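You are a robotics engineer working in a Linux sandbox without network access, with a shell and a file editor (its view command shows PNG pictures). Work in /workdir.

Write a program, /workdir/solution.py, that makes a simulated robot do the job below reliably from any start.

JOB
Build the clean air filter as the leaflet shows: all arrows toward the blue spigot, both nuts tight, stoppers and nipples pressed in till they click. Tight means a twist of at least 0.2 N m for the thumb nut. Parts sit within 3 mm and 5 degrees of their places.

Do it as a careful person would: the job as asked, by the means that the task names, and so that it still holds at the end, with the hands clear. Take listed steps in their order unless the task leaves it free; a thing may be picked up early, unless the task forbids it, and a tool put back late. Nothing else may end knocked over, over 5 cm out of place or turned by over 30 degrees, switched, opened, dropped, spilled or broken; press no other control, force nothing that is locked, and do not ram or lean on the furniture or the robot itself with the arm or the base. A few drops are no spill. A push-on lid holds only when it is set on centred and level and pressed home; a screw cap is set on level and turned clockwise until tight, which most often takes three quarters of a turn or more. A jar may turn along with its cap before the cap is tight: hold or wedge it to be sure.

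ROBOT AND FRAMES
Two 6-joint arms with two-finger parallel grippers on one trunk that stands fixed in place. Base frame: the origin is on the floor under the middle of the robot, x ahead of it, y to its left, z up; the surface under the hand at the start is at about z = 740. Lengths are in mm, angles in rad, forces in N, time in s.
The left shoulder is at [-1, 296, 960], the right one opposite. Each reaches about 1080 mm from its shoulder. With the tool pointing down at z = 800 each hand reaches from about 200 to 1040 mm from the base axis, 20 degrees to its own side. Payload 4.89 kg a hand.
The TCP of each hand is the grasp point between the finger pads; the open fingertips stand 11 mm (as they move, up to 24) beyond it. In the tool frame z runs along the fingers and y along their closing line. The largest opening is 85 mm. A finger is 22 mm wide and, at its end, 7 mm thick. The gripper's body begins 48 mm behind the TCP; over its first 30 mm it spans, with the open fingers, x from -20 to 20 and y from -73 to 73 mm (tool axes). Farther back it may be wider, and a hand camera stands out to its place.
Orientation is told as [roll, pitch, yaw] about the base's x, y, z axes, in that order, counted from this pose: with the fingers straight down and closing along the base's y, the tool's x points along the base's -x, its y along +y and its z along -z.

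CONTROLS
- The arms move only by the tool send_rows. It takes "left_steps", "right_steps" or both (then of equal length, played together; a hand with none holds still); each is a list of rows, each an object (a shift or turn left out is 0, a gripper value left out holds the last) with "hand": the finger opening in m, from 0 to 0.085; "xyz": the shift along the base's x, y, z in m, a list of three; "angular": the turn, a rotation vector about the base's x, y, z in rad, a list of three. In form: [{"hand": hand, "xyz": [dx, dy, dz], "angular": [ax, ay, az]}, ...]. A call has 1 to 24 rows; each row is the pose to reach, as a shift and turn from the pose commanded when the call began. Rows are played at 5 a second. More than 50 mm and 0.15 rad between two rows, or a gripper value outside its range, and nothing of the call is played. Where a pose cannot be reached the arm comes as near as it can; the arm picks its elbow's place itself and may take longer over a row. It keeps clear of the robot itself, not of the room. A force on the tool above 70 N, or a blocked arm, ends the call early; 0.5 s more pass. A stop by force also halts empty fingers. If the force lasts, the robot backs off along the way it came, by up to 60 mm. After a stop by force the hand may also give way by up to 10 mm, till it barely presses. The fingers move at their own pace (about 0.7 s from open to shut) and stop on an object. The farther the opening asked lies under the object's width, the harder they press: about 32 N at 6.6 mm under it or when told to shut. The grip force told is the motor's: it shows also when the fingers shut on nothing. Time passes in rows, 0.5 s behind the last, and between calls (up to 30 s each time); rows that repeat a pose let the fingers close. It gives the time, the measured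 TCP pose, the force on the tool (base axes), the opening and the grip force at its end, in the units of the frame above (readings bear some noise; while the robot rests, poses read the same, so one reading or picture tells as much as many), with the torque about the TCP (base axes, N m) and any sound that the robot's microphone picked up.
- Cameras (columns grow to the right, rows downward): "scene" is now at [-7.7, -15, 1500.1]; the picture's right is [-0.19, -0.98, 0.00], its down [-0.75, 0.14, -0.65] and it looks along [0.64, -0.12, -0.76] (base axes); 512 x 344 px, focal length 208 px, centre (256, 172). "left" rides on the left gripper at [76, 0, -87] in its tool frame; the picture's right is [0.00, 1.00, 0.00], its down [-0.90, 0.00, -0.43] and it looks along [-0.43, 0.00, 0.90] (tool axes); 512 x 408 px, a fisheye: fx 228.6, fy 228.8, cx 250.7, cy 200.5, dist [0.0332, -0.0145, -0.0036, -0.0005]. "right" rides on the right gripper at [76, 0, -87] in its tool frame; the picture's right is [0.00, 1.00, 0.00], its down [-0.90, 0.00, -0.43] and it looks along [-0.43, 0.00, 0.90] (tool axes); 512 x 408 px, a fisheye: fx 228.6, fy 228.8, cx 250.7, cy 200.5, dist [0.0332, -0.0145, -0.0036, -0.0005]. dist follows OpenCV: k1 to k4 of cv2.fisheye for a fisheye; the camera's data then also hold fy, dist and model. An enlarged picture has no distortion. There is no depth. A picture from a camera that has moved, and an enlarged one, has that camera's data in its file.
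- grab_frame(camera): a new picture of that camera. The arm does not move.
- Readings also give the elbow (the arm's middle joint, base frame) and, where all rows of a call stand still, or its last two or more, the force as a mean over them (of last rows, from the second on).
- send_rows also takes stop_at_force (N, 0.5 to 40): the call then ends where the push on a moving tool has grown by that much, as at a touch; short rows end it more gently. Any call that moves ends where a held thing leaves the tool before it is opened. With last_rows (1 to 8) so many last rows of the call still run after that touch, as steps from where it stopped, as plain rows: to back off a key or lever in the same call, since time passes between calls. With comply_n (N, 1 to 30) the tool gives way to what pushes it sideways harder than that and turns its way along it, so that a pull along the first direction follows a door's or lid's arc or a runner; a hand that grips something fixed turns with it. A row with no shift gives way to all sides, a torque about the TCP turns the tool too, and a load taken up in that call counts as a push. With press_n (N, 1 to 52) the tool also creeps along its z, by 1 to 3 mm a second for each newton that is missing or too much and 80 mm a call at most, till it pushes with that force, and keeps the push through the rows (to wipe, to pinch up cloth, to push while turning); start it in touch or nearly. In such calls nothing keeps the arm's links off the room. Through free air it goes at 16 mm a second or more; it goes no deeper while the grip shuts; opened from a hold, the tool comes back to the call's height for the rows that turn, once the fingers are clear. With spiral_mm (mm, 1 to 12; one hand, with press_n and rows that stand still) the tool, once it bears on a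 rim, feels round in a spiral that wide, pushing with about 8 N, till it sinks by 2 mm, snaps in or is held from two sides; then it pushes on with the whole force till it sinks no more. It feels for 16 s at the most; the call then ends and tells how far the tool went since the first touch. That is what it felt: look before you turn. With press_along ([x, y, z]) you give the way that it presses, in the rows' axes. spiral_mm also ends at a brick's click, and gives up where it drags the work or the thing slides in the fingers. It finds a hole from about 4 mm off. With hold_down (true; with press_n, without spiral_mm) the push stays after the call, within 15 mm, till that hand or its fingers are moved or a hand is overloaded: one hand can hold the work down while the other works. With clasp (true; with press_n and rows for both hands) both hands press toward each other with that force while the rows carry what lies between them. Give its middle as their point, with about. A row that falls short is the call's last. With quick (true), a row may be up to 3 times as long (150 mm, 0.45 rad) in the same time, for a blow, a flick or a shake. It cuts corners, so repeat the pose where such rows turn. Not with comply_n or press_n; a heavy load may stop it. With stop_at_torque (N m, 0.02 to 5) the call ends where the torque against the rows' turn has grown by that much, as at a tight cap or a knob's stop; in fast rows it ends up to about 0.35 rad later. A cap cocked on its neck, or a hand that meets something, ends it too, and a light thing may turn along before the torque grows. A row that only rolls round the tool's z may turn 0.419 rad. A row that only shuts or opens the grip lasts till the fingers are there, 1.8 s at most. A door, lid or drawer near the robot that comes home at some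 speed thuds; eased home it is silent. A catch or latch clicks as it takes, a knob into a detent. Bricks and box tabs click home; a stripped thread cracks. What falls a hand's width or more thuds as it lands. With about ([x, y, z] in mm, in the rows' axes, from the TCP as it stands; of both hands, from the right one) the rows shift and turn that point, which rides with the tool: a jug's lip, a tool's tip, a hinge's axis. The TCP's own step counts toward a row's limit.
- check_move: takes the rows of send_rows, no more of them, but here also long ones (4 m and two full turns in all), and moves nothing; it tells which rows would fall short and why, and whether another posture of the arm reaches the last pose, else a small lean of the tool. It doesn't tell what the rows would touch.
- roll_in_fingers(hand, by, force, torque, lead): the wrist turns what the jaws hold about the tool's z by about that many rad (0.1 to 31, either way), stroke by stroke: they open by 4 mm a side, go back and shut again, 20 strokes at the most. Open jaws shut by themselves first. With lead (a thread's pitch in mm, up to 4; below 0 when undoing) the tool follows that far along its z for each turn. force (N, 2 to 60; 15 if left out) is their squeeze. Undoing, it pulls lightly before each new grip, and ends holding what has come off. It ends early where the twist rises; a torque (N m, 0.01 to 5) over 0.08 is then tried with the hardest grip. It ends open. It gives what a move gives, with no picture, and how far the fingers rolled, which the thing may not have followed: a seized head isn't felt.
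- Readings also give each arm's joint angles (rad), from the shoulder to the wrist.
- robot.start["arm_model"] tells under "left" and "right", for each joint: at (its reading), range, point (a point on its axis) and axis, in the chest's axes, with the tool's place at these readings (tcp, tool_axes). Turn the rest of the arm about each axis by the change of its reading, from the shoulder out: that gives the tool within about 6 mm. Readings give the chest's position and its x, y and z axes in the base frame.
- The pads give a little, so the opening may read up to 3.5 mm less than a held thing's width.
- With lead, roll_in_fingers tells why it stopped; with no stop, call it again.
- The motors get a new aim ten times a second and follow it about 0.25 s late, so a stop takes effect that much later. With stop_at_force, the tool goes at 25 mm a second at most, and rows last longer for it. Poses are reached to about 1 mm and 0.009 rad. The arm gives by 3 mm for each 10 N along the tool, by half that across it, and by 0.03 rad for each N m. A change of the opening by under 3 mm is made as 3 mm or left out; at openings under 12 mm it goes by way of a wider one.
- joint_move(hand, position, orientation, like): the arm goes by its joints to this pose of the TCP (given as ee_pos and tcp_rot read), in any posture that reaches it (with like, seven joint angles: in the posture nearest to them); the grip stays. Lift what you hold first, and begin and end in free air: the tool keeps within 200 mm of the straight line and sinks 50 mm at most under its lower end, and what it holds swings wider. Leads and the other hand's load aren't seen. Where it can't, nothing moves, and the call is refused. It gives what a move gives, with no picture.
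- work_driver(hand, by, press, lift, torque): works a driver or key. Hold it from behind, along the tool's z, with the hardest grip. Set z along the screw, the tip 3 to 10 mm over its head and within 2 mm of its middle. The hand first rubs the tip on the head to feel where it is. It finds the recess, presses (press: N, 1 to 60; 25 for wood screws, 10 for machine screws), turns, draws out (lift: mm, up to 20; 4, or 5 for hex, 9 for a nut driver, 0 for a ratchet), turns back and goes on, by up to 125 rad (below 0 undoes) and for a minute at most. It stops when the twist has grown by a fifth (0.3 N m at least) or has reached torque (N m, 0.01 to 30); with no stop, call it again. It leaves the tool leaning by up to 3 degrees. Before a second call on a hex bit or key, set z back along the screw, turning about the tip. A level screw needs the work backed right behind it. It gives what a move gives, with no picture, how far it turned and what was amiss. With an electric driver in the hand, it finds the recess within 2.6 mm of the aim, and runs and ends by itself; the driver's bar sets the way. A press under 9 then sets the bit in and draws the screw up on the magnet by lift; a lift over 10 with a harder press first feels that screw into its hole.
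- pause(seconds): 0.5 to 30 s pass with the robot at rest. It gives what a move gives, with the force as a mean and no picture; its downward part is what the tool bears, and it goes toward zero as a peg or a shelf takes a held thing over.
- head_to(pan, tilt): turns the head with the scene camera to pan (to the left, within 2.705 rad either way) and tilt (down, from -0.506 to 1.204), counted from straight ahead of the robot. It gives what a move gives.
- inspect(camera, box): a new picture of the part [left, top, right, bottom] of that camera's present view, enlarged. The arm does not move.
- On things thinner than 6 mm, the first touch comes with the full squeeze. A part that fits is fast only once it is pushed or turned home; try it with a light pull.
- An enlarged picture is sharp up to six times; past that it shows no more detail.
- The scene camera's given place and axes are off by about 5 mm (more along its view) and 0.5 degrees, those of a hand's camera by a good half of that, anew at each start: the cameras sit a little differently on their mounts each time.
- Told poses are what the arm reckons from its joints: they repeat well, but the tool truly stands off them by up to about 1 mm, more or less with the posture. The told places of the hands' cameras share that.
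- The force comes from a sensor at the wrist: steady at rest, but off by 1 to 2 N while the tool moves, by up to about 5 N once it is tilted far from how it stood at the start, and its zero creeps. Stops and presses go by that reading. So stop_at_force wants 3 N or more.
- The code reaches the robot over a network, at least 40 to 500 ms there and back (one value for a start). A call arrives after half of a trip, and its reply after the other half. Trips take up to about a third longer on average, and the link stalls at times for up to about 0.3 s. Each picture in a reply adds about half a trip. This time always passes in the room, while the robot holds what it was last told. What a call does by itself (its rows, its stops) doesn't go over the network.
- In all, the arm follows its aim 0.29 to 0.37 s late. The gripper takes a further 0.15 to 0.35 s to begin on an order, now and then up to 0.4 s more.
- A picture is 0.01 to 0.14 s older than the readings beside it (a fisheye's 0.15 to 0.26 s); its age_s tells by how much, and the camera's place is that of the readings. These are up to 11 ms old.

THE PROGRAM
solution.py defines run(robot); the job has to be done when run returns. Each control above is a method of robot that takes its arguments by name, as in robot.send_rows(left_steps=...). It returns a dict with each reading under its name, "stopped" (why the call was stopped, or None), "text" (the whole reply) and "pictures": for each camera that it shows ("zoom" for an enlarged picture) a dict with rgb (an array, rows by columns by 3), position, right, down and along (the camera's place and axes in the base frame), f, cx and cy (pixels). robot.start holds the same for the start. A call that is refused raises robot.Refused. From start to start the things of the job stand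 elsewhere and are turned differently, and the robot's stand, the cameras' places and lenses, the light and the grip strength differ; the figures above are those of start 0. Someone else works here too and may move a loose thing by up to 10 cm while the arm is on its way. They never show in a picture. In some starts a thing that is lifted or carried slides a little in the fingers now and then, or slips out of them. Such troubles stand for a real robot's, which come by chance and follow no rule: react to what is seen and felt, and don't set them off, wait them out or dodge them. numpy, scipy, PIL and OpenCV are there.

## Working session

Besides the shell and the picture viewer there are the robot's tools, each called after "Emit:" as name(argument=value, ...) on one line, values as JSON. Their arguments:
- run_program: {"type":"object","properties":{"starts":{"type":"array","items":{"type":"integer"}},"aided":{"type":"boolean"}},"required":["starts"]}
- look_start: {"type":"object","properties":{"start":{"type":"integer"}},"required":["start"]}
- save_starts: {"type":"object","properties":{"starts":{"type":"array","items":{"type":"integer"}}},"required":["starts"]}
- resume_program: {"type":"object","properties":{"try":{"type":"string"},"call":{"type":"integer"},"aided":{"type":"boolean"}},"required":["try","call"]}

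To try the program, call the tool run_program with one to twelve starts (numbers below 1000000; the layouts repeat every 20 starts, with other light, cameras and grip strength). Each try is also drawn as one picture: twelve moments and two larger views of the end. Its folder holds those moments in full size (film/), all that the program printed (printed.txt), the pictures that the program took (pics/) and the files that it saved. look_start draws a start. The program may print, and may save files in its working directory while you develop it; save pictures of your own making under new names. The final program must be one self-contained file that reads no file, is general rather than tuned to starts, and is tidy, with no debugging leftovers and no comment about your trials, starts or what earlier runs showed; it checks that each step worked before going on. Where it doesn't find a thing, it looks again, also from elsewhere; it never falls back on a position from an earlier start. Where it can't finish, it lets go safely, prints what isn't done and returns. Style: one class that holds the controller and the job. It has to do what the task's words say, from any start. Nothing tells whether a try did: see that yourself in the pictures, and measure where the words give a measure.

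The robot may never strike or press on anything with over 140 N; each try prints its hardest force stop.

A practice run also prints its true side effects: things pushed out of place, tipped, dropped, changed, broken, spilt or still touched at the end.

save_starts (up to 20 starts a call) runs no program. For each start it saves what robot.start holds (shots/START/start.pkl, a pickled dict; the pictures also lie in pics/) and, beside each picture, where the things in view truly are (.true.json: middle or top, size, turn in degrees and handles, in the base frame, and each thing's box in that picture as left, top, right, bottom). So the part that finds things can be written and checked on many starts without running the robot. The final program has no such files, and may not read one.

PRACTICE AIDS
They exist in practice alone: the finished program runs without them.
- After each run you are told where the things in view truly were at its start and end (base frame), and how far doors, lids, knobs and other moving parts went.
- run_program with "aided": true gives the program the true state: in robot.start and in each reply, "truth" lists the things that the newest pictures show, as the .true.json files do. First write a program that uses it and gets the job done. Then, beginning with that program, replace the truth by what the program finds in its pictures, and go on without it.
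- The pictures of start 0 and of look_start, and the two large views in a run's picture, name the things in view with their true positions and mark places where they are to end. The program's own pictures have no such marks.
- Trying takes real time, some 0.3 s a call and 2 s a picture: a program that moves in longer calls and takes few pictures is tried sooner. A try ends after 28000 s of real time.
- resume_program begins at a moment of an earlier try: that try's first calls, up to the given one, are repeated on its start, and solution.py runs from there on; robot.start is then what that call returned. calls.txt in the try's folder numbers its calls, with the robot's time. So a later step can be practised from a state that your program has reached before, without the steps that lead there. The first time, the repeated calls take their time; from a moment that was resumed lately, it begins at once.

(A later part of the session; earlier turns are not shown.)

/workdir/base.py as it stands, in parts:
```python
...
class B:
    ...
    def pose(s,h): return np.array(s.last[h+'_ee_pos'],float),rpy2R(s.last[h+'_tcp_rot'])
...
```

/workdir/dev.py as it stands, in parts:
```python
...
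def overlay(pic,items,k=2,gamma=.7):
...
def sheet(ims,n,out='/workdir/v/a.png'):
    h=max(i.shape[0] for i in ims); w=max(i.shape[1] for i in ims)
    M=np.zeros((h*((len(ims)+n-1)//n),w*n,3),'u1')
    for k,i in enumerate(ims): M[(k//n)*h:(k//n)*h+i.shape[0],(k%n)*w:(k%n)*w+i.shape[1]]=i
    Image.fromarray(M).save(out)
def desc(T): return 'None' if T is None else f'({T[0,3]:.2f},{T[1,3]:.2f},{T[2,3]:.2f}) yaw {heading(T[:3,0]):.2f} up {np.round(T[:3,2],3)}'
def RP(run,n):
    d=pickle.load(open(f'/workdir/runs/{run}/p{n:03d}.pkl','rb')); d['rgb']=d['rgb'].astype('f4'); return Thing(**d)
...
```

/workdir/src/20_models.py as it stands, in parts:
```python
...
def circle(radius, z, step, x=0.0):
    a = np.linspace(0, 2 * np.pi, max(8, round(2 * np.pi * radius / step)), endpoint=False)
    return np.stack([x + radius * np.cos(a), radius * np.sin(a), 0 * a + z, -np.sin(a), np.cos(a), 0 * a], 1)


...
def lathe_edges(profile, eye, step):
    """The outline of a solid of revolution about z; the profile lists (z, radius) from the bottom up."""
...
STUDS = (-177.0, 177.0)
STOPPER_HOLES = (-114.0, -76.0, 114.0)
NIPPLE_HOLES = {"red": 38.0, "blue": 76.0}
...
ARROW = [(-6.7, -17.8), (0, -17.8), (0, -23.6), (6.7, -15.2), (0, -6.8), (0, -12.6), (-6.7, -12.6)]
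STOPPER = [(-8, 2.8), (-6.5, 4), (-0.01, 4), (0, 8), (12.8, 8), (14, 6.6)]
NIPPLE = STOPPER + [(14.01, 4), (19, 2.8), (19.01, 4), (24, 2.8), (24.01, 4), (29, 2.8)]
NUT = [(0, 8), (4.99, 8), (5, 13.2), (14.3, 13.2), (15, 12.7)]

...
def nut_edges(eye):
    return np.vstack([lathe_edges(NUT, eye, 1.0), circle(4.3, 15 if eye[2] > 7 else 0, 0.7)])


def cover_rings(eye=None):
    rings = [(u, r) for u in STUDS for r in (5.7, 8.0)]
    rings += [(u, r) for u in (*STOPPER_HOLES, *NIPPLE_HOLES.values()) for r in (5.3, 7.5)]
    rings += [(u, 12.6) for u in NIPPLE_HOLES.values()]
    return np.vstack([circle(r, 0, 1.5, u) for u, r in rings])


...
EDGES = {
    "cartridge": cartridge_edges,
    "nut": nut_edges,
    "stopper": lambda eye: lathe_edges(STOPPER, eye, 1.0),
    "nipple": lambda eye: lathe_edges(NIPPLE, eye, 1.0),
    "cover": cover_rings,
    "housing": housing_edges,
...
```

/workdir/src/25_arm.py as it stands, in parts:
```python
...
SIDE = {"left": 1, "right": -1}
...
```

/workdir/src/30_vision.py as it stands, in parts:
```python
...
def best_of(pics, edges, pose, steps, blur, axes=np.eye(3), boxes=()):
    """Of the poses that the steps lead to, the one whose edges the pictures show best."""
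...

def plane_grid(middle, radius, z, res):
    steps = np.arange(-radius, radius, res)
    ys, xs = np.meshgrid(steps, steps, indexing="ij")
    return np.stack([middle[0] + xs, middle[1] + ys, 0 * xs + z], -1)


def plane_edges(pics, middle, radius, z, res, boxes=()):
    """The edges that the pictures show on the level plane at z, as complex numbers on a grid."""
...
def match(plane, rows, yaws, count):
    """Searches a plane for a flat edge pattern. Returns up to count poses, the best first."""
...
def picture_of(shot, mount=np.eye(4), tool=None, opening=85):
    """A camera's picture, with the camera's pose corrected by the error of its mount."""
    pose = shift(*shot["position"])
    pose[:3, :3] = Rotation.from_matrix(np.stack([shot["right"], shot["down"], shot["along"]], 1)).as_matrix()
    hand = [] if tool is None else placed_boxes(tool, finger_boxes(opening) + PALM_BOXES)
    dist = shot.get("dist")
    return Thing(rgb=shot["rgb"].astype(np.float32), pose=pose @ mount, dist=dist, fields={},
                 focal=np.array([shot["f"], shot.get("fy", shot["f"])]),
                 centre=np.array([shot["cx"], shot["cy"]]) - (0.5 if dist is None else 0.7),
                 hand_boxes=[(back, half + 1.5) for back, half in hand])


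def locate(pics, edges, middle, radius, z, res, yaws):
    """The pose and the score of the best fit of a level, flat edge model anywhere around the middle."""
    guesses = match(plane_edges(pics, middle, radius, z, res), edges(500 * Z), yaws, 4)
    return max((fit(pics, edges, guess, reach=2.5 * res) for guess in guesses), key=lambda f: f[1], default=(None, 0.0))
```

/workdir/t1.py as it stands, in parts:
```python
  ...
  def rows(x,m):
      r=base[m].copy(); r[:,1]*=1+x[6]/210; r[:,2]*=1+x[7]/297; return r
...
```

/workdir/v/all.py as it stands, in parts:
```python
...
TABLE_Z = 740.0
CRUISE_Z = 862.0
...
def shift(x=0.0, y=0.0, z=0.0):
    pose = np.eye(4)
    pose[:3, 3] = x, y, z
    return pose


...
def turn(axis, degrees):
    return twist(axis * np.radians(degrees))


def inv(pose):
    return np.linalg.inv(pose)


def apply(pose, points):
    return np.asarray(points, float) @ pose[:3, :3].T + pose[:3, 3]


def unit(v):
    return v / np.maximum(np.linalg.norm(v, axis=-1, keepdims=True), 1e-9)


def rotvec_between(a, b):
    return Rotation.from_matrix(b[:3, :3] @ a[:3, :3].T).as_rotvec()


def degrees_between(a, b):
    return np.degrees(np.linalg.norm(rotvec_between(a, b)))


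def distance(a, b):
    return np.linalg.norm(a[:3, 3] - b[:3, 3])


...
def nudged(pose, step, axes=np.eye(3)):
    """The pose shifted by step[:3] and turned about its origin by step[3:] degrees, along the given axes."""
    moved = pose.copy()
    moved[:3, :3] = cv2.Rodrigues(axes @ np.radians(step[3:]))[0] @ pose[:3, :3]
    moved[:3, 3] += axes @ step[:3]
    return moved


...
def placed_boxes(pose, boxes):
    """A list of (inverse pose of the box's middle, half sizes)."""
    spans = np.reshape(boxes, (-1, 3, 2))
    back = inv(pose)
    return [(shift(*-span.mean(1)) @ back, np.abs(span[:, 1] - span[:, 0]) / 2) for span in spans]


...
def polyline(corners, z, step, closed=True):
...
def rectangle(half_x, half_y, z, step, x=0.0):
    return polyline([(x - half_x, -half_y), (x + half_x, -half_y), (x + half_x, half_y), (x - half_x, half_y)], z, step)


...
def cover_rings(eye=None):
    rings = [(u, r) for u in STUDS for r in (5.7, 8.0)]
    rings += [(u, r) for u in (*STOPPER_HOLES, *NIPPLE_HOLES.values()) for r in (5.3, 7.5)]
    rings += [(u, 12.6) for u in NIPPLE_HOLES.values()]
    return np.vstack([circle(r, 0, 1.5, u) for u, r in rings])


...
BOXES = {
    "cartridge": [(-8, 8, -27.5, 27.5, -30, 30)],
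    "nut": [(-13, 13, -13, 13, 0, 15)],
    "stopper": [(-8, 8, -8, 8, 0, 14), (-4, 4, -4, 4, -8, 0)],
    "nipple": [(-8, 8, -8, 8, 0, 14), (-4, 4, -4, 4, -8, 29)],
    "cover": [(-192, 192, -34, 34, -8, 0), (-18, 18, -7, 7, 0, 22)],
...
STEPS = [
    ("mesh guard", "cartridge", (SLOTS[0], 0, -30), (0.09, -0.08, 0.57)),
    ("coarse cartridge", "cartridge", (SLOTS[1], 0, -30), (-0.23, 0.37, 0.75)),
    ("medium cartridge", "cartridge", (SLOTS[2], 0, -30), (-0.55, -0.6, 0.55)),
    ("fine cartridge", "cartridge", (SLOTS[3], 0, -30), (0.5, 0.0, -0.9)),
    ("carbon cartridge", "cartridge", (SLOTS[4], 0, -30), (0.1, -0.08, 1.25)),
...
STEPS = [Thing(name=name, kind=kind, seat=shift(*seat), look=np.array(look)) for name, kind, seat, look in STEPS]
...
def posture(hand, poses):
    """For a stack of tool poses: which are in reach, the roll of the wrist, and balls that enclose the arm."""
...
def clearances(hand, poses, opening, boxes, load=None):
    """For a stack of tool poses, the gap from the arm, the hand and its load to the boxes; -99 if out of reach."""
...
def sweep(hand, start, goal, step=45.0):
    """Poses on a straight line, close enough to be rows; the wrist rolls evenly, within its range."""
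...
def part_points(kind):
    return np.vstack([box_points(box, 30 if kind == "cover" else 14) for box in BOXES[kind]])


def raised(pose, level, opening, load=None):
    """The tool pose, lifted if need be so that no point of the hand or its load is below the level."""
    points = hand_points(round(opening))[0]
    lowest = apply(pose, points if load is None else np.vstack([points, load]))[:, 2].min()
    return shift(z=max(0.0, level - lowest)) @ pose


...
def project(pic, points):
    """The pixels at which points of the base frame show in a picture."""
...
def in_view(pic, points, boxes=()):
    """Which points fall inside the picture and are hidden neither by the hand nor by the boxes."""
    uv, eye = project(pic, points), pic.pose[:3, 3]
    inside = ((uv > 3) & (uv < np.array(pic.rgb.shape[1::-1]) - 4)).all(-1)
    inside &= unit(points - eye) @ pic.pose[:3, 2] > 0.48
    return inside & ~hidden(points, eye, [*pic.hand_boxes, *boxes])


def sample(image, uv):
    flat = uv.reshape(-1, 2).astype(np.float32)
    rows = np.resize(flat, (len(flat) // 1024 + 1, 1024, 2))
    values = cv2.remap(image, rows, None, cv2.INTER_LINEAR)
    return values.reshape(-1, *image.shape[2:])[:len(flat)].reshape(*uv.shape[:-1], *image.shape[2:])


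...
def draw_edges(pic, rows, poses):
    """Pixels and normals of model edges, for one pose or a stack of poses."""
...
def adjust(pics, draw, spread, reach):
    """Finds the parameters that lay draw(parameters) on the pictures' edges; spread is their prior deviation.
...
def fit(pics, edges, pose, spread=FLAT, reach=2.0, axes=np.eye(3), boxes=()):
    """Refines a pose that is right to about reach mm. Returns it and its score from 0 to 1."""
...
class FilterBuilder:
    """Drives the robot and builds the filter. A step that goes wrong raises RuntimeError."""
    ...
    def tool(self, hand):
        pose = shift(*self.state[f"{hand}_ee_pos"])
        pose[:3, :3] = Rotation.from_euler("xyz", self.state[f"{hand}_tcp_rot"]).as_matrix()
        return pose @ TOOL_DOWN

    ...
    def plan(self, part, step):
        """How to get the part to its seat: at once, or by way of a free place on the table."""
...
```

View /workdir/v/a.png

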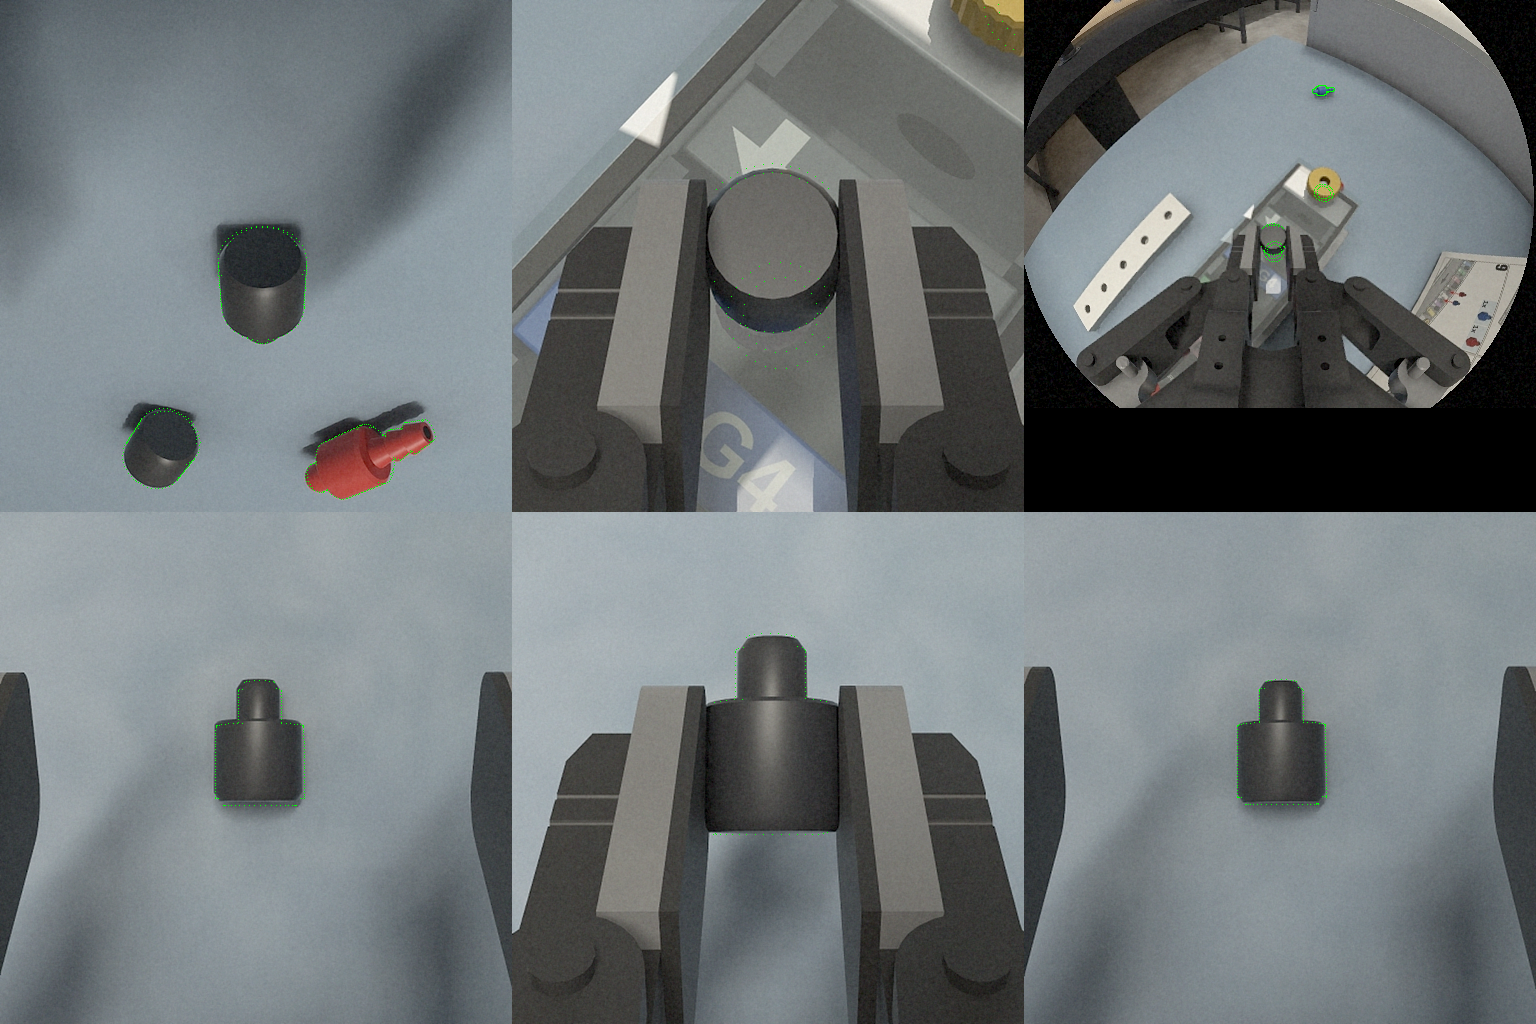

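```bash
cd /workdir && cat > t6.py <<'E'
from dev import *
class R: start={}
p=RP('010_start0',68)
b=FilterBuilder(R); b.fixtures={k:Thing(kind=k,pose=v) for k,v in p.fixtures.items()}
b.fitted=[Thing(**f) for f in p.fitted]; b.loose=[Thing(**f) for f in p.loose]
p7=RP('010_start0',67); part=[q for q in p7.loose if abs(q['pose'][1,3]+73)<5][0]; part=Thing(**part); b.active='right'
st=STEPS[11]; pl=b.plan(part,st)
goal=shift(z=30)@pl.target@pl.grasp.pose
start=shift(z=30)@part.pose@pl.grasp.pose
print(desc(start),desc(goal),posture('right',np.array([start,goal]))[:2])
load=apply(inv(pl.grasp.pose),part_points('stopper'))
room=[box for name in ("table","leaflet") for box in placed_boxes(b.fixtures[name].pose,BOXES[name])]
room+=placed_boxes(b.fixtures["table"].pose,[(-350,350,-500,500,-200,CRUISE_Z-TABLE_Z-14)])
for level in (862,932,1022):
    first,last=(raised(q,level,16,load) for q in (start,goal))
    leg=sweep('right',first,last)
    print(level,clearances('right',np.array([first,last]),16,room,load),clearances('right',leg,16,room,load).round(),posture('right',leg)[0]*1)
E
python t6.py; sed -n 1,200p kin.py | head -60
```

```text
(468.96,-55.97,796.46) yaw -51.09 up [ 0.4  -0.5  -0.77] (701.97,-3.06,868.95) yaw 149.23 up [ 0.66 -0.39 -0.64] (array([ True,  True]), array([ 1.46, -0.98]))
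862 [14. 14.] [ 14.  13. -99. -99. -99. -99. -99. -99. -99.  12.  12.  13.  12.  12.  12.  12.  12.  12.  13.  13.  14.] [1 1 1 1 1 1 1 1 1 1 1 1 1 1 1 1 1 1 1 1 1]
932 [84. 84.] [ 84.  83. -99. -99. -99. -99. -99. -99. -99.  82.  82.  83.  82.  82.  82.  82.  82.  82.  83.  83.  84.] [1 1 1 1 1 1 1 1 1 1 1 1 1 1 1 1 1 1 1 1 1]
1022 [174. 174.] [174. 173. -99. -99. -99. -99. -99. -99. -99. 172. 172. 173. 172. 172. 172. 172. 172. 172. 173. 173. 174.] [1 1 1 1 1 1 1 1 1 1 1 1 1 1 1 1 1 1 1 1 1]
import pickle,numpy as np,cv2,json
from base import *
def ik(hand,p,R):
    m=np.array([1,1 if hand=='left' else -1,1.])
    z=R[:,2]*m; x=R[:,0]*m; w=(np.array(p)*m-[60,420,960])-242.1*z
    r=np.hypot(w[0],w[1]); a=np.arctan2(w[1],w[0])+np.arcsin(134/r)
    d=np.array([np.cos(a),np.sin(a),0]); n=np.array([-np.sin(a),np.cos(a),0])
    e=np.cross(z,n); e/=np.linalg.norm(e)
    w1=w-100*e+127*n; u,v=w1@d,w1[2]; L=np.hypot(u,v)
    c=(L*L-425**2-392**2)/(2*425*392)
    if c>1: return None
    q3=np.arccos(c); q2=np.arctan2(u,v)-np.arctan2(392*np.sin(q3),425+392*c)
    phi=np.arctan2(-e[2],e@d); q5=q2+q3-phi; q6=np.pi/2+np.arcsin(z@n)
    q7=np.arctan2(-(x@np.cross(e,z)),-(x@e))
    return np.array([-a,q2,q3,q5,q6,q7]),(w1+[60,420,960])*m,n*m,L
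if __name__=='__main__':
  np.set_printoptions(precision=3,suppress=True)
  print(ik('left',[559.7,24.2,1093.9],tool()),ik('right',[633.6,-462.9,1076.2],tool()))
  tabs={}
  for s in range(20):
    st=pickle.load(open(f'shots/{s}/start.pkl','rb'))
    o=ortho(st['pictures']['scene'],200,1250,-800,650,740,2.0).astype(float)+3
    c=np.log(o[...,2]/o[...,0]); ref=np.median(c[330:380,250:550]); 
    m=(c>ref-0.17)&(c<ref+.2)&(o.mean(-1)>35)
    m=cv2.morphologyEx(m.astype('u1'),cv2.MORPH_OPEN,np.ones((7,7),'u1'))
    n,l,stt,_=cv2.connectedComponentsWithStats(m); k=1+np.argmax(stt[1:,4]); m=l==k
    cols=np.where(m.sum(0)>120)[0]; rows=np.where(m.sum(1)>200)[0]
    yl,yr,xf=650-2*cols[0],-0+650-2*cols[-1],1250-2*rows[-1]
    T={}
    for cn in ['scene','left','right']:
        for t in json.load(open(f'shots/{s}/pics/000_{cn}.true.json'))['things']: T[(t['name'],tuple(t['centre']))]=t
    out=[]
    for (nme,cc),t in T.items():
        if 'housing' in nme: continue
        z=795 if cc[2]>760 else 765
        rl,rr=ik('left',[cc[0],cc[1],z],tool()),ik('right',[cc[0],cc[1],z],tool())
        cl=None if rr is None else (rr[1]+60*rr[2])[1]-(yr-50)
        if rl is None and (rr is None or cl<30): out.append((nme[:6],cc[:2],cl and round(cl)))
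    tabs[s]=(int(xf),int(yl),int(yr))
    print(s,'front',xf,'left',yl,'right',yr,len(T),out)
```

```bash
cd /workdir && cat > t6.py <<'E'
from dev import *
ims=[]
for n in (49,55):
    p=RP('010_start0',n)
    T=p.tool@p.held[1] if p.held else [f['pose'] for f in p.loose if f['kind']=='cover'][0]
    T,s=fit([p],cover_rings,T,(3,3,3 if p.held else 0,0,1 if p.held else 0,1)); print(s)
    for z in (0,-8):
        us,vs=np.meshgrid(np.arange(-205,205,.27),np.arange(-45,45,.27))
        g=apply(T,np.stack([us,vs,0*us+z],-1)); im=sample(p.rgb,project(p,g))
        im=(255*(im.clip(0,255)/255)**.7).astype('u1').copy()
        for u in (-192,-186,-180,180,186,192): cv2.line(im,(int((u+205)/.27),0),(int((u+205)/.27),25),(255,0,0))
        for v in (-34,-30,-26,26,30,34): cv2.line(im,(0,int((v+45)/.27)),(30,int((v+45)/.27)),(255,0,0)); cv2.line(im,(500,int((v+45)/.27)),(530,int((v+45)/.27)),(255,0,0))
        ims.append(im)
sheet(ims,1)
E
python t6.py
```

```text
0.8804682345916752
0.7634770327970751
```

View /workdir/v/a.png

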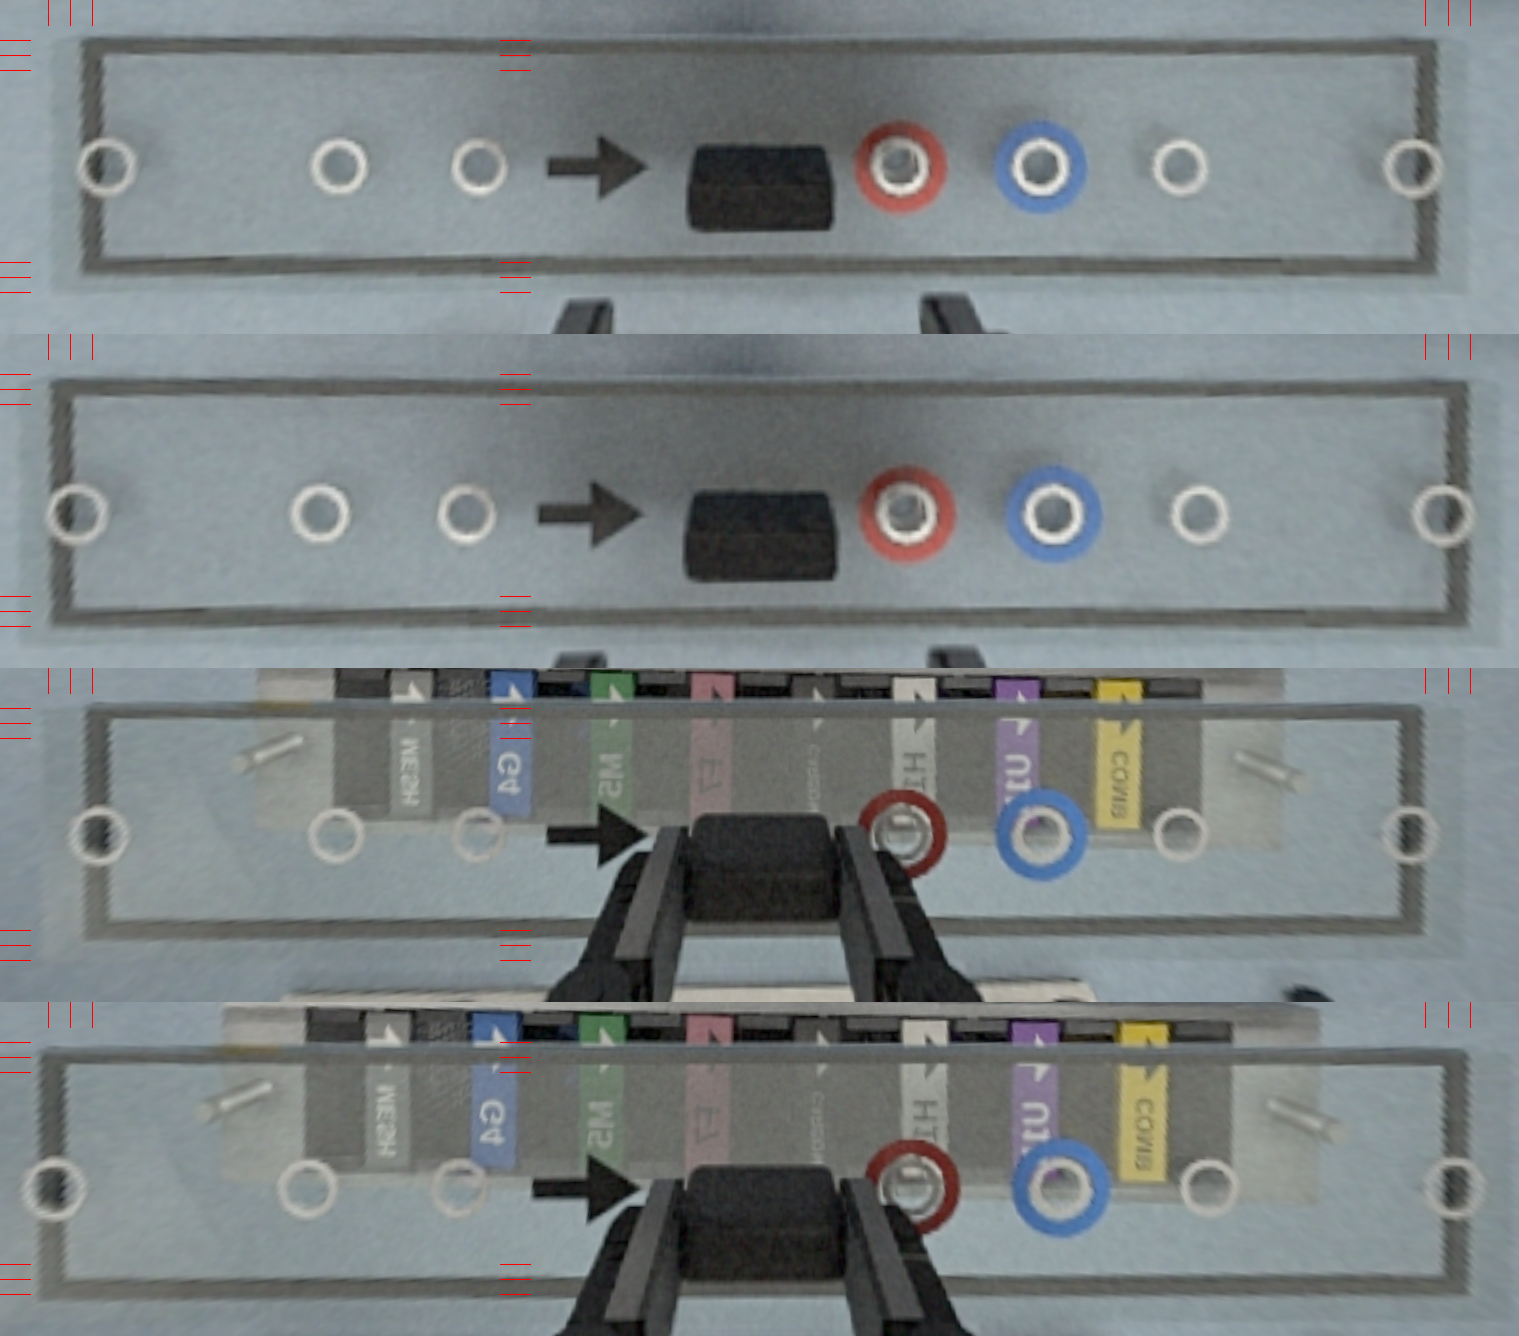

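```bash
cd /workdir && cat > t6.py <<'E'
from dev import *
def model(q):
    a=[(-57.5+q[6],-2.7),(-44+q[7],-2.7),(-44+q[7],-8.7),(-29.5+q[8],0),(-44+q[7],8.7),(-44+q[7],2.7),(-57.5+q[6],2.7)]
    def rect(hx,hy,z):
        r=rectangle(190,32,0,3); r=r.copy(); r[:,0]*=hx/190; r[:,1]*=hy/32; r[:,2]=z; return r
    A=polyline([(-57.5,-2.7),(-44,-2.7),(-44,-8.7),(-29.5,0),(-44,8.7),(-44,2.7),(-57.5,2.7)],0,1.5).copy()
    A[:,0]+=np.interp(A[:,0],[-57.5,-44,-29.5],q[6:9])
    return np.vstack([cover_rings(),rect(191.3+q[0],33.3+q[1],-8+q[2]),rect(187+q[3],29.3+q[4],-8+q[5]),A])
pics=[];Ts=[]
for n in (49,55,58,61,12,13,14,15):
    p=RP('010_start0',n)
    c=[f['pose'] for f in p.loose+p.fitted if f['kind']=='cover']
    if not c: 
        if n!=55: continue
    T=p.tool@p.held[1] if n==55 else c[0]
    T,s=fit([p],cover_rings,T,(3,3,3 if n==55 else 0,1 if n==55 else 0,1 if n==55 else 0,1)); print(n,s)
    pics.append(p);Ts.append(T)
m0=model(np.zeros(9)); vis=[in_view(p,apply(T,m0[:,:3])) for p,T in zip(pics,Ts)]
def draw(x): return [draw_edges(p,model(x[:9])[v],nudged(T,x[9+6*i:15+6*i])) for i,(p,T,v) in enumerate(zip(pics,Ts,vis))]
x,s=adjust(pics,draw,[1]*9+sum([[2,2,2 if i==1 else .2,.5 if i==1 else .01,.5 if i==1 else .01,1] for i in range(len(pics))],[]),2.5)
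print(s,x[:9]); print(x[9:].reshape(-1,6))
E
python t6.py
```

```text
49 0.8804682345916752
55 0.7674983231574086
58 0.47656870634751164
61 0.8660252982241389
14 0.6284545880104805
15 0.6270345921923217
0.8179425780235234 [-0.76 -0.28  1.44  3.18 -0.88  0.48 -0.11  0.32  0.08]
[[ 0.07 -0.03 -0.06  0.   -0.    0.05]
 [-0.33  0.2   0.54 -0.02 -0.2  -0.07]
 [-0.29 -1.43 -0.08 -0.    0.    0.53]
 [ 0.17  0.08 -0.13  0.    0.    0.02]
 [ 0.84  0.74  0.01 -0.    0.    0.47]
 [ 0.93  0.45  0.01 -0.    0.    0.47]]
```

```bash
cd /workdir && sed -i 's/rect(191.3+q\[0\],33.3+q\[1\],-8+q\[2\]),rect(187+q\[3\],29.3+q\[4\],-8+q\[5\])/rect(190.5+q[0],33+q[1],-6.5+q[2]),rect(185.5+q[3],28.7+q[4],-8+q[5])/; s/\[1\]\*9/[.7]*9/; s/,\[\]),2.5)/,[]),1.5)/' t6.py && python t6.py
```

```text
49 0.8804682345916752
55 0.7674983231574086
58 0.47656870634751164
61 0.8660252982241389
14 0.6284545880104805
15 0.6270345921923217
0.8265608165987958 [ 0.08  0.01 -0.02 -0.37 -0.24  0.27 -0.13  0.18  0.06]
[[ 0.11 -0.05 -0.1   0.   -0.    0.05]
 [-0.14  0.1   0.27  0.01 -0.29 -0.06]
 [-0.28 -1.31 -0.08 -0.    0.    0.53]
 [ 0.17  0.06 -0.12  0.    0.    0.02]
 [ 0.85  0.9   0.01 -0.    0.    0.47]
 [ 0.91  0.62  0.01 -0.    0.    0.48]]
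```

```bash
cd /workdir && cp -r src v/src_v1 && python - <<'E'
import re
def sub(f,a,b,n=1):
    s=open(f).read(); assert s.count(a)>=1,(f,a); open(f,'w').write(s.replace(a,b) if n==0 else s.replace(a,b,n))
f='src/20_models.py'
sub(f,'''def cover_rings(eye=None):
    rings = [(u, r) for u in STUDS for r in (5.7, 8.0)]
    rings += [(u, r) for u in (*STOPPER_HOLES, *NIPPLE_HOLES.values()) for r in (5.3, 7.5)]
    rings += [(u, 12.6) for u in NIPPLE_HOLES.values()]
    return np.vstack([circle(r, 0, 1.5, u) for u, r in rings])
''','''def cover_edges(eye=None):
    rings = [(u, r) for u in STUDS for r in (5.7, 8.0)]
    rings += [(u, r) for u in (*STOPPER_HOLES, *NIPPLE_HOLES.values()) for r in (5.3, 7.5)]
    rings += [(u, 12.6) for u in NIPPLE_HOLES.values()]
    gasket = [rectangle(190.5, 33, -6.5, 4), rectangle(185.2, 28.5, -7.8, 4)]
    return np.vstack([*(circle(r, 0, 1.5, u) for u, r in rings), polyline(COVER_ARROW, 0, 1.5), *gasket])
''')
sub(f,'"cover": cover_rings','"cover": cover_edges')
sub(f,'STOPPER = [','COVER_ARROW = [(-57.6, -2.7), (-43.8, -2.7), (-43.8, -8.7), (-29.5, 0), (-43.8, 8.7), (-43.8, 2.7), (-57.6, 2.7)]\nSTOPPER = [')
f='src/30_vision.py'
sub(f,'''def plane_grid(''','''def track(pics, edges, pose, spread, axes=np.eye(3), boxes=()):
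    """Like fit, for a pose that may be off by up to spread, in at most three of its six directions."""
    lines = [np.linspace(-s, s, 2 * round(s / step) + 1) if s >= 4 else [0] for s, step in zip(spread, (1.5,) * 3 + (4,) * 3)]
    guess = best_of(pics, edges, pose, list(product(*lines)), 2.0, axes, boxes)
    (near, near_score), (far, far_score) = (fit(pics, edges, start, spread, 1.5, axes, boxes) for start in (pose, guess))
    return (far, far_score) if far_score > near_score + 0.02 else (near, near_score)


def plane_grid(''')
sub(f,'''    guesses = match(plane_edges(pics, middle, radius, z, res), edges(500 * Z), yaws, 4)
''','''    rows = edges(500 * Z)
    guesses = match(plane_edges(pics, middle, radius, z, res), rows[rows[:, 2] == 0], yaws, 4)
''')
f='src/25_arm.py'
s=open(f).read().rstrip()+'''


def upright(pose):
    """The tool pose, swung about the TCP so that the fingers point straight down."""
    axis = np.cross(pose[:3, 2], -Z)
    return nudged(pose, np.r_[0, 0, 0, unit(axis) * np.degrees(np.arcsin(np.linalg.norm(axis)))])


def route(hand, start, goal, opening, room, load=None):
    """Rows that lead straight up, across above everything on the table, and straight down; None if there are none."""
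    hub = np.array([500, -50 + 190 * SIDE[hand], 1050])
    for level in (CRUISE_Z, CRUISE_Z + 70, CRUISE_Z + 160):
        first, last = (raised(pose, level, opening, load) for pose in (start, goal))
        needed = min(8.0, clearances(hand, np.array([first, last]), opening, room, load).min() - 2)
        straight = [raised(upright(pose), level, opening, load) for pose in (first, last)]
        drawn_in = [shift(*(hub - pose[:3, 3])) @ pose for pose in (first, *straight, last)]
        for detour in ([], straight, drawn_in[3:], drawn_in[:1], drawn_in) if needed > -6 else ():
            stops = [start, first, *detour, last, goal]
            legs = [sweep(hand, a, b) for a, b in zip(stops, stops[1:])]
            if all(clearances(hand, leg, opening, room, load).min() > needed for leg in legs[1:-1]):
                moving = [leg for leg, a in zip(legs, stops) if distance(a, leg[-1]) + degrees_between(a, leg[-1]) > 0.5]
                return [pose for leg in moving for pose in (*leg, leg[-1])] + [goal]
    return None

'''
open(f,'w').write(s)
E
cat > t6.py <<'E'
from dev import *
run='010_start0'
for n in (50,51,52,53,54,55,23,26,29,32,35,57,60,63,65,68,71):
    p=RP(run,n); kind,g=p.held; t0=time.time()
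    T,s=track([p],EDGES[kind],p.tool@g,(9,1,12,1,16,1),p.tool[:3,:3])
    G=inv(p.tool)@T
    print(n,kind,f'{s:.2f}',(G-g)[:3,3],np.degrees(rotvec_between(g,G)),G[:3,3] if kind=='cover' else '',f'{time.time()-t0:.1f}s')
print('seat')
for n in (48,50,51,52,53,54,55,58,61,64):
    p=RP(run,n); c=[f['pose'] for f in p.fitted if f['kind']=='cover']
    kind='cover' if c else 'housing'; T0=c[0] if c else p.fixtures['housing']
    load=[] if p.held[0]=='cover' else placed_boxes(p.tool@p.held[1],BOXES[p.held[0]])
    T,s=track([p],EDGES[kind],T0,(6,6,0,0,0,1),boxes=load)
    print(n,kind,f'{s:.2f}',desc(T),desc(p.tool) if p.held[0]=='cover' else '')
E
python t6.py
```

```text
50 cover 0.80 [-0.   -0.03  7.08] [-0.07  0.19  0.34] [-0.16 -0.37 33.88] 0.2s
51 cover 0.79 [-0.11 -0.17  6.91] [-0.04  0.05  0.35] [-0.27 -0.51 33.7 ] 0.2s
52 cover 0.80 [ 0.04 -0.2   6.75] [-0.12 -0.3   0.3 ] [-0.12 -0.54 33.55] 0.2s
53 cover 0.80 [0.02 0.18 6.89] [-0.11 -0.05  0.14] [-0.14 -0.16 33.68] 0.2s
54 cover 0.82 [0.02 0.18 6.64] [-1.32 -0.07  0.19] [-0.14 -0.16 33.44] 0.2s
55 cover 0.80 [0.72 0.11 3.39] [-0.35 -0.3   0.46] [-0.05 -0.33 33.7 ] 0.2s
23 cartridge 0.88 [-1.56 -0.4   1.1 ] [-0.24  0.47  0.39]  0.1s
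26 cartridge 0.90 [ 1.01 -0.31  0.99] [0.23 0.74 0.22]  0.1s
29 cartridge 0.76 [-0.64  0.37  0.55] [-0.37  0.21 -0.41]  0.1s
32 cartridge 0.87 [-0.41 -0.68  0.85] [0.08 0.55 0.58]  0.1s
35 cartridge 0.90 [-0.38 -0.25  0.66] [-0.52  0.54  0.3 ]  0.1s
57 nut 0.70 [-2.25 -1.    1.72] [-0.06  0.25  0.  ]  0.1s
60 nut 0.72 [-1.69 -0.54  1.57] [ 0.13 -0.31 -0.  ]  0.1s
63 stopper 0.84 [ 2.56  0.04 -3.01] [-0.07  6.72 -0.08]  0.1s
65 stopper 0.83 [-8.83 -0.67 10.27] [ -0.04 -15.75  -0.08]  0.1s
68 stopper 0.79 [-1.43  0.15  2.16] [ 0.02  1.19 -0.03]  0.1s
71 stopper 0.82 [-1.77 -0.48  2.75] [ 0.28 -0.53 -0.33]  0.1s
seat
48 housing 0.90 (715.87,-126.47,808.10) yaw -90.41 up [0. 0. 1.] 
50 housing 0.63 (714.53,-126.37,808.10) yaw -90.30 up [0. 0. 1.] (716.10,-126.10,883.10) yaw 179.48 up [-0. -0. -1.]
51 housing 0.64 (714.49,-126.31,808.10) yaw -90.41 up [0. 0. 1.] (716.90,-126.40,882.70) yaw 179.31 up [-0.01  0.   -1.  ]
52 housing 0.58 (714.49,-126.61,808.10) yaw -90.30 up [0. 0. 1.] (715.80,-126.00,882.80) yaw 179.14 up [-0.01  0.01 -1.  ]
53 housing 0.62 (714.46,-126.38,808.10) yaw -90.28 up [0. 0. 1.] (716.20,-128.50,883.60) yaw 179.37 up [-0.01  0.   -1.  ]
54 housing 0.61 (714.60,-126.43,808.10) yaw -90.31 up [0. 0. 1.] (716.20,-124.10,883.00) yaw 179.08 up [-0.01 -0.   -1.  ]
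55 housing 0.63 (714.31,-126.37,808.10) yaw -90.41 up [0. 0. 1.] (717.20,-126.50,886.70) yaw 179.20 up [ 0.    0.02 -1.  ]
58 cover 0.68 (713.72,-126.53,817.10) yaw -90.34 up [0. 0. 1.] 
61 cover 0.89 (716.38,-126.46,817.10) yaw -90.75 up [0. 0. 1.] 
64 cover 0.56 (713.57,-125.53,817.10) yaw -90.60 up [0. 0. 1.] 
```

```bash
cd /workdir && cat > t6.py <<'E'
from dev import *
run='010_start0'; ims=[]
for n,sp in ((63,(2,.3,2,.5,3,1)),(65,(2,.3,2,.5,3,1)),(65,(9,1,12,1,16,1)),(68,(2,.3,2,.5,3,1)),(57,(2,.3,2,.5,3,1))):
    p=RP(run,n); kind,g=p.held
    T,s=track([p],EDGES[kind],p.tool@g,sp,p.tool[:3,:3])
    ims.append(overlay(p,[(kind,T)],2)[200:720,250:770])
p=RP(run,62); f=[f for f in p.loose if f['kind']=='nipple' and f['pose'][1,3]<0][0]
T,s=track([p],EDGES['nipple'],f['pose'],(4,4,0,0,0,8)); print(s)
ims.append(cv2.resize(overlay(p,[('nipple',T)],3)[1100:1536,880:1316],(520,520)))
sheet(ims,3)
E
python t6.py
```

```text
0.8116664690356754
```

View /workdir/v/a.png

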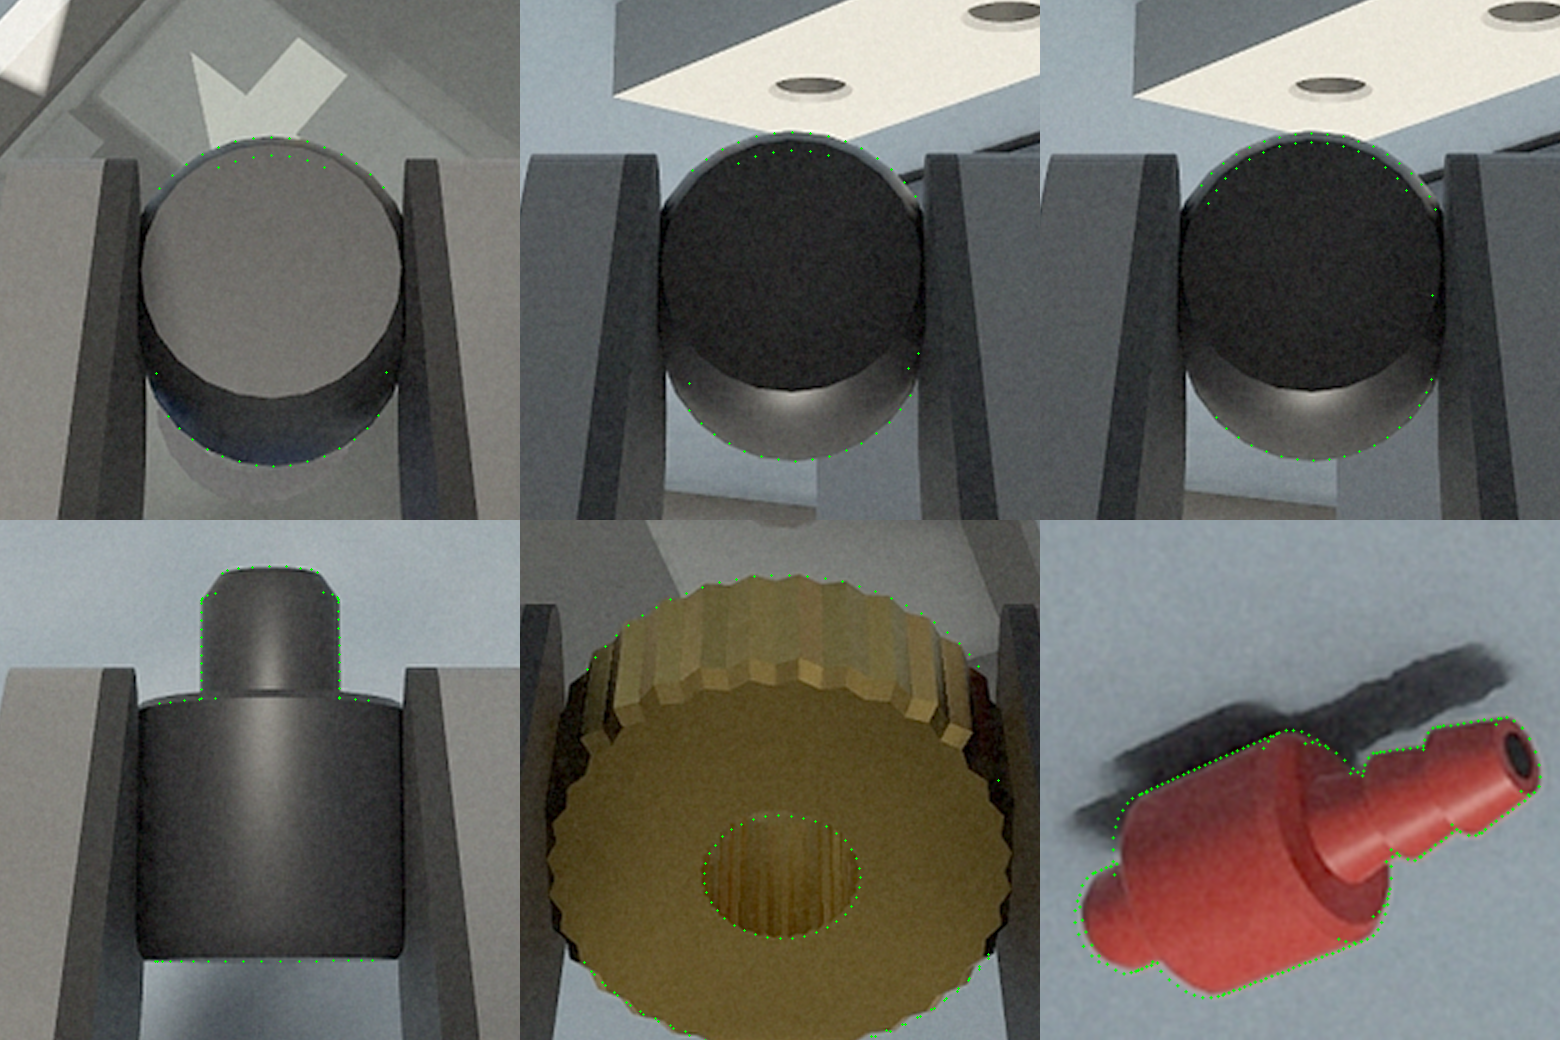

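```bash
cd /workdir && python - <<'E'
def sub(f,a,b,n=1):
    s=open(f).read(); assert s.count(a)>=1,(f,a); open(f,'w').write(s.replace(a,b,n))
f='src/20_models.py'
sub(f,'''STOPPER = [(-8, 2.8), (-6.5, 4), (-0.01, 4), (0, 8), (12.8, 8), (14, 6.6)]
NIPPLE = STOPPER + [(14.01, 4),''','''STEM = [(-8, 2.8), (-6.5, 4), (-0.01, 4), (0, 8)]
STOPPER = STEM + [(13.5, 8), (14, 7.5)]
NIPPLE = STEM + [(12.8, 8), (14, 6.6), (14.01, 4),''')
sub(f,'''def cover_edges(''','''def stopper_edges(eye):
    outline = lathe_edges(STOPPER, eye, 1.0)
    return np.vstack([outline[outline[:, 2] < 14], circle(7.5, 14, 1.0)]) if unit(eye)[2] > 0.6 else outline


def cover_edges(''')
sub(f,'lambda eye: lathe_edges(STOPPER, eye, 1.0)','stopper_edges')
sub('src/30_vision.py','half + 1.5) for back','half + 0.8) for back')
E
cat > t6.py <<'E'
from dev import *
run='010_start0'
for n in (23,26,57,60,63,65,68,71,74,77):
    p=RP(run,n); kind,g=p.held; p.hand_boxes=[(b,h-.7) for b,h in p.hand_boxes]
    for sp in ((9,1,12,1,16,1),(4.5,.5,6,.5,12,.5),(2,.5,2,.5,3,.5)):
        T,s=track([p],EDGES[kind],p.tool@g,sp,p.tool[:3,:3])
        G=inv(p.tool)@T
        print(n,kind,f'{s:.2f}',(G-g)[:3,3],np.degrees(rotvec_between(g,G)),end=' | ')
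    print()
E
python t6.py
```

```text
23 cartridge 0.88 [-1.57 -0.39  1.1 ] [-0.24  0.48  0.38] | 23 cartridge 0.88 [-1.56 -0.36  1.08] [-0.26  0.48  0.29] | 23 cartridge 0.88 [-1.51 -0.36  1.03] [-0.25  0.49  0.29] | 
26 cartridge 0.90 [ 0.99 -0.25  1.  ] [0.2  0.75 0.07] | 26 cartridge 0.90 [ 0.98 -0.22  1.03] [0.16 0.75 0.03] | 26 cartridge 0.90 [ 0.98 -0.22  1.01] [0.16 0.74 0.03] | 
57 nut 0.68 [-2.12 -1.02  1.59] [-0.01  0.39  0.  ] | 57 nut 0.67 [-2.04 -0.96  1.51] [-0.13  0.51  0.  ] | 57 nut 0.66 [-1.66 -0.96  1.13] [-0.12  0.91  0.  ] | 
60 nut 0.71 [-1.66 -0.54  1.54] [ 0.16 -0.27 -0.  ] | 60 nut 0.70 [-1.58 -0.5   1.46] [-0.01 -0.2   0.  ] | 60 nut 0.69 [-1.26 -0.48  1.15] [0.   0.08 0.  ] | 
63 stopper 0.77 [ 1.23 -0.08 12.71] [ 0.03 36.46  0.02] | 63 stopper 0.72 [-4.62 -0.04  5.4 ] [-0.01 -2.49 -0.02] | 63 stopper 0.64 [-2.79 -0.02  3.19] [-0.02 -1.96 -0.02] | 
65 stopper 0.67 [-4.07 -0.62  5.1 ] [-0.1  -4.68 -0.12] | 65 stopper 0.66 [-3.93 -0.59  4.92] [-0.05 -4.68 -0.06] | 65 stopper 0.57 [-1.9  -0.53  2.51] [-0.02 -3.77 -0.03] | 
68 stopper 0.81 [-1.6   0.14  2.56] [-0.02 -0.22  0.02] | 68 stopper 0.81 [-1.52  0.14  2.44] [-0.01 -0.1   0.01] | 68 stopper 0.77 [-0.52  0.15  1.08] [-0.04  0.76  0.05] | 
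71 stopper 0.82 [-1.74 -0.48  2.72] [ 0.33 -0.46 -0.39] | 71 stopper 0.81 [-1.64 -0.48  2.57] [ 0.16 -0.22 -0.19] | 71 stopper 0.76 [-0.6  -0.46  1.15] [ 0.2   0.61 -0.24] | 
74 stopper 0.77 [-1.74  0.09  2.29] [ 0.24 -0.16 -0.29] | 74 stopper 0.76 [-1.65  0.07  2.1 ] [ 0.04  0.62 -0.05] | 74 stopper 0.74 [-0.81  0.1   1.  ] [ 0.12  0.89 -0.14] | 
77 stopper 0.80 [-1.48  0.24  2.14] [ 0.17 -0.44 -0.21] | 77 stopper 0.80 [-1.41  0.23  2.04] [ 0.07 -0.27 -0.09] | 77 stopper 0.77 [-0.6   0.25  0.92] [ 0.09  0.49 -0.11] | 
```

```bash
cd /workdir && sed -i 's/(13.5, 8), (14, 7.5)/(13.3, 8), (14, 7.25)/; s/circle(7.5, 14, 1.0)/circle(7.25, 14, 1.0)/; s/(5, 13.2), (14.3, 13.2), (15, 12.7)/(5, 13.1), (14.3, 13.1), (15, 12.6)/; s/circle(4.3, 15/circle(4.27, 15/' src/20_models.py && cat > t6.py <<'E'
from dev import *
run='010_start0'
for n in (23,57,60,63,65,68,71,74,77):
    p=RP(run,n); kind,g=p.held; p.hand_boxes=[(b,h-.7) for b,h in p.hand_boxes]
    for sp in ((9,1,12,1,16,1),(5,.5,0,.5,12,.5)):
        T,s=track([p],EDGES[kind],p.tool@g,sp,(p.tool@turn(Y,-35))[:3,:3])
        G=inv(p.tool)@T
        print(n,kind,f'{s:.2f}',(G-g)[:3,3],np.degrees(rotvec_between(g,G)),end=' | ')
    print()
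E
python t6.py
```

```text
23 cartridge 0.88 [-1.57 -0.39  1.1 ] [-0.24  0.48  0.38] | 23 cartridge 0.83 [-0.85 -0.31 -0.6 ] [-0.12 -0.18  0.15] | 
57 nut 0.69 [-1.57 -1.02  0.88] [-0.    0.17 -0.  ] | 57 nut 0.62 [-0.36 -0.95 -0.25] [-0.11  2.28  0.  ] | 
60 nut 0.67 [-1.2  -0.56  0.93] [ 0.19 -0.36 -0.  ] | 60 nut 0.61 [-0.16 -0.5  -0.11] [-0.01  0.57  0.  ] | 
63 stopper 0.89 [-3.67 -0.03  4.32] [-0.04 -1.1  -0.05] | 63 stopper 0.60 [-0.06  0.06 -0.04] [ 0.04 -0.3   0.05] | 
65 stopper 0.83 [-2.95 -0.57  3.79] [-0.01 -3.38 -0.01] | 65 stopper 0.60 [ 0.13 -0.48  0.09] [-0.03 -2.6  -0.03] | 
68 stopper 0.78 [-1.41  0.14  2.12] [-0.04  1.24  0.04] | 68 stopper 0.82 [-0.19  0.15 -0.13] [-0.04 -3.19  0.05] | 
71 stopper 0.79 [-1.52 -0.47  2.24] [ 0.35  1.01 -0.42] | 71 stopper 0.76 [-0.22 -0.45 -0.15] [ 0.16 -3.49 -0.18] | 
74 stopper 0.77 [-1.49  0.12  1.71] [ 0.35  1.79 -0.42] | 74 stopper 0.71 [-0.04  0.12 -0.03] [ 0.18  1.43 -0.22] | 
77 stopper 0.78 [-1.26  0.25  1.64] [ 0.2   1.26 -0.25] | 77 stopper 0.73 [0.05 0.26 0.04] [ 0.12  1.05 -0.15] | 
```

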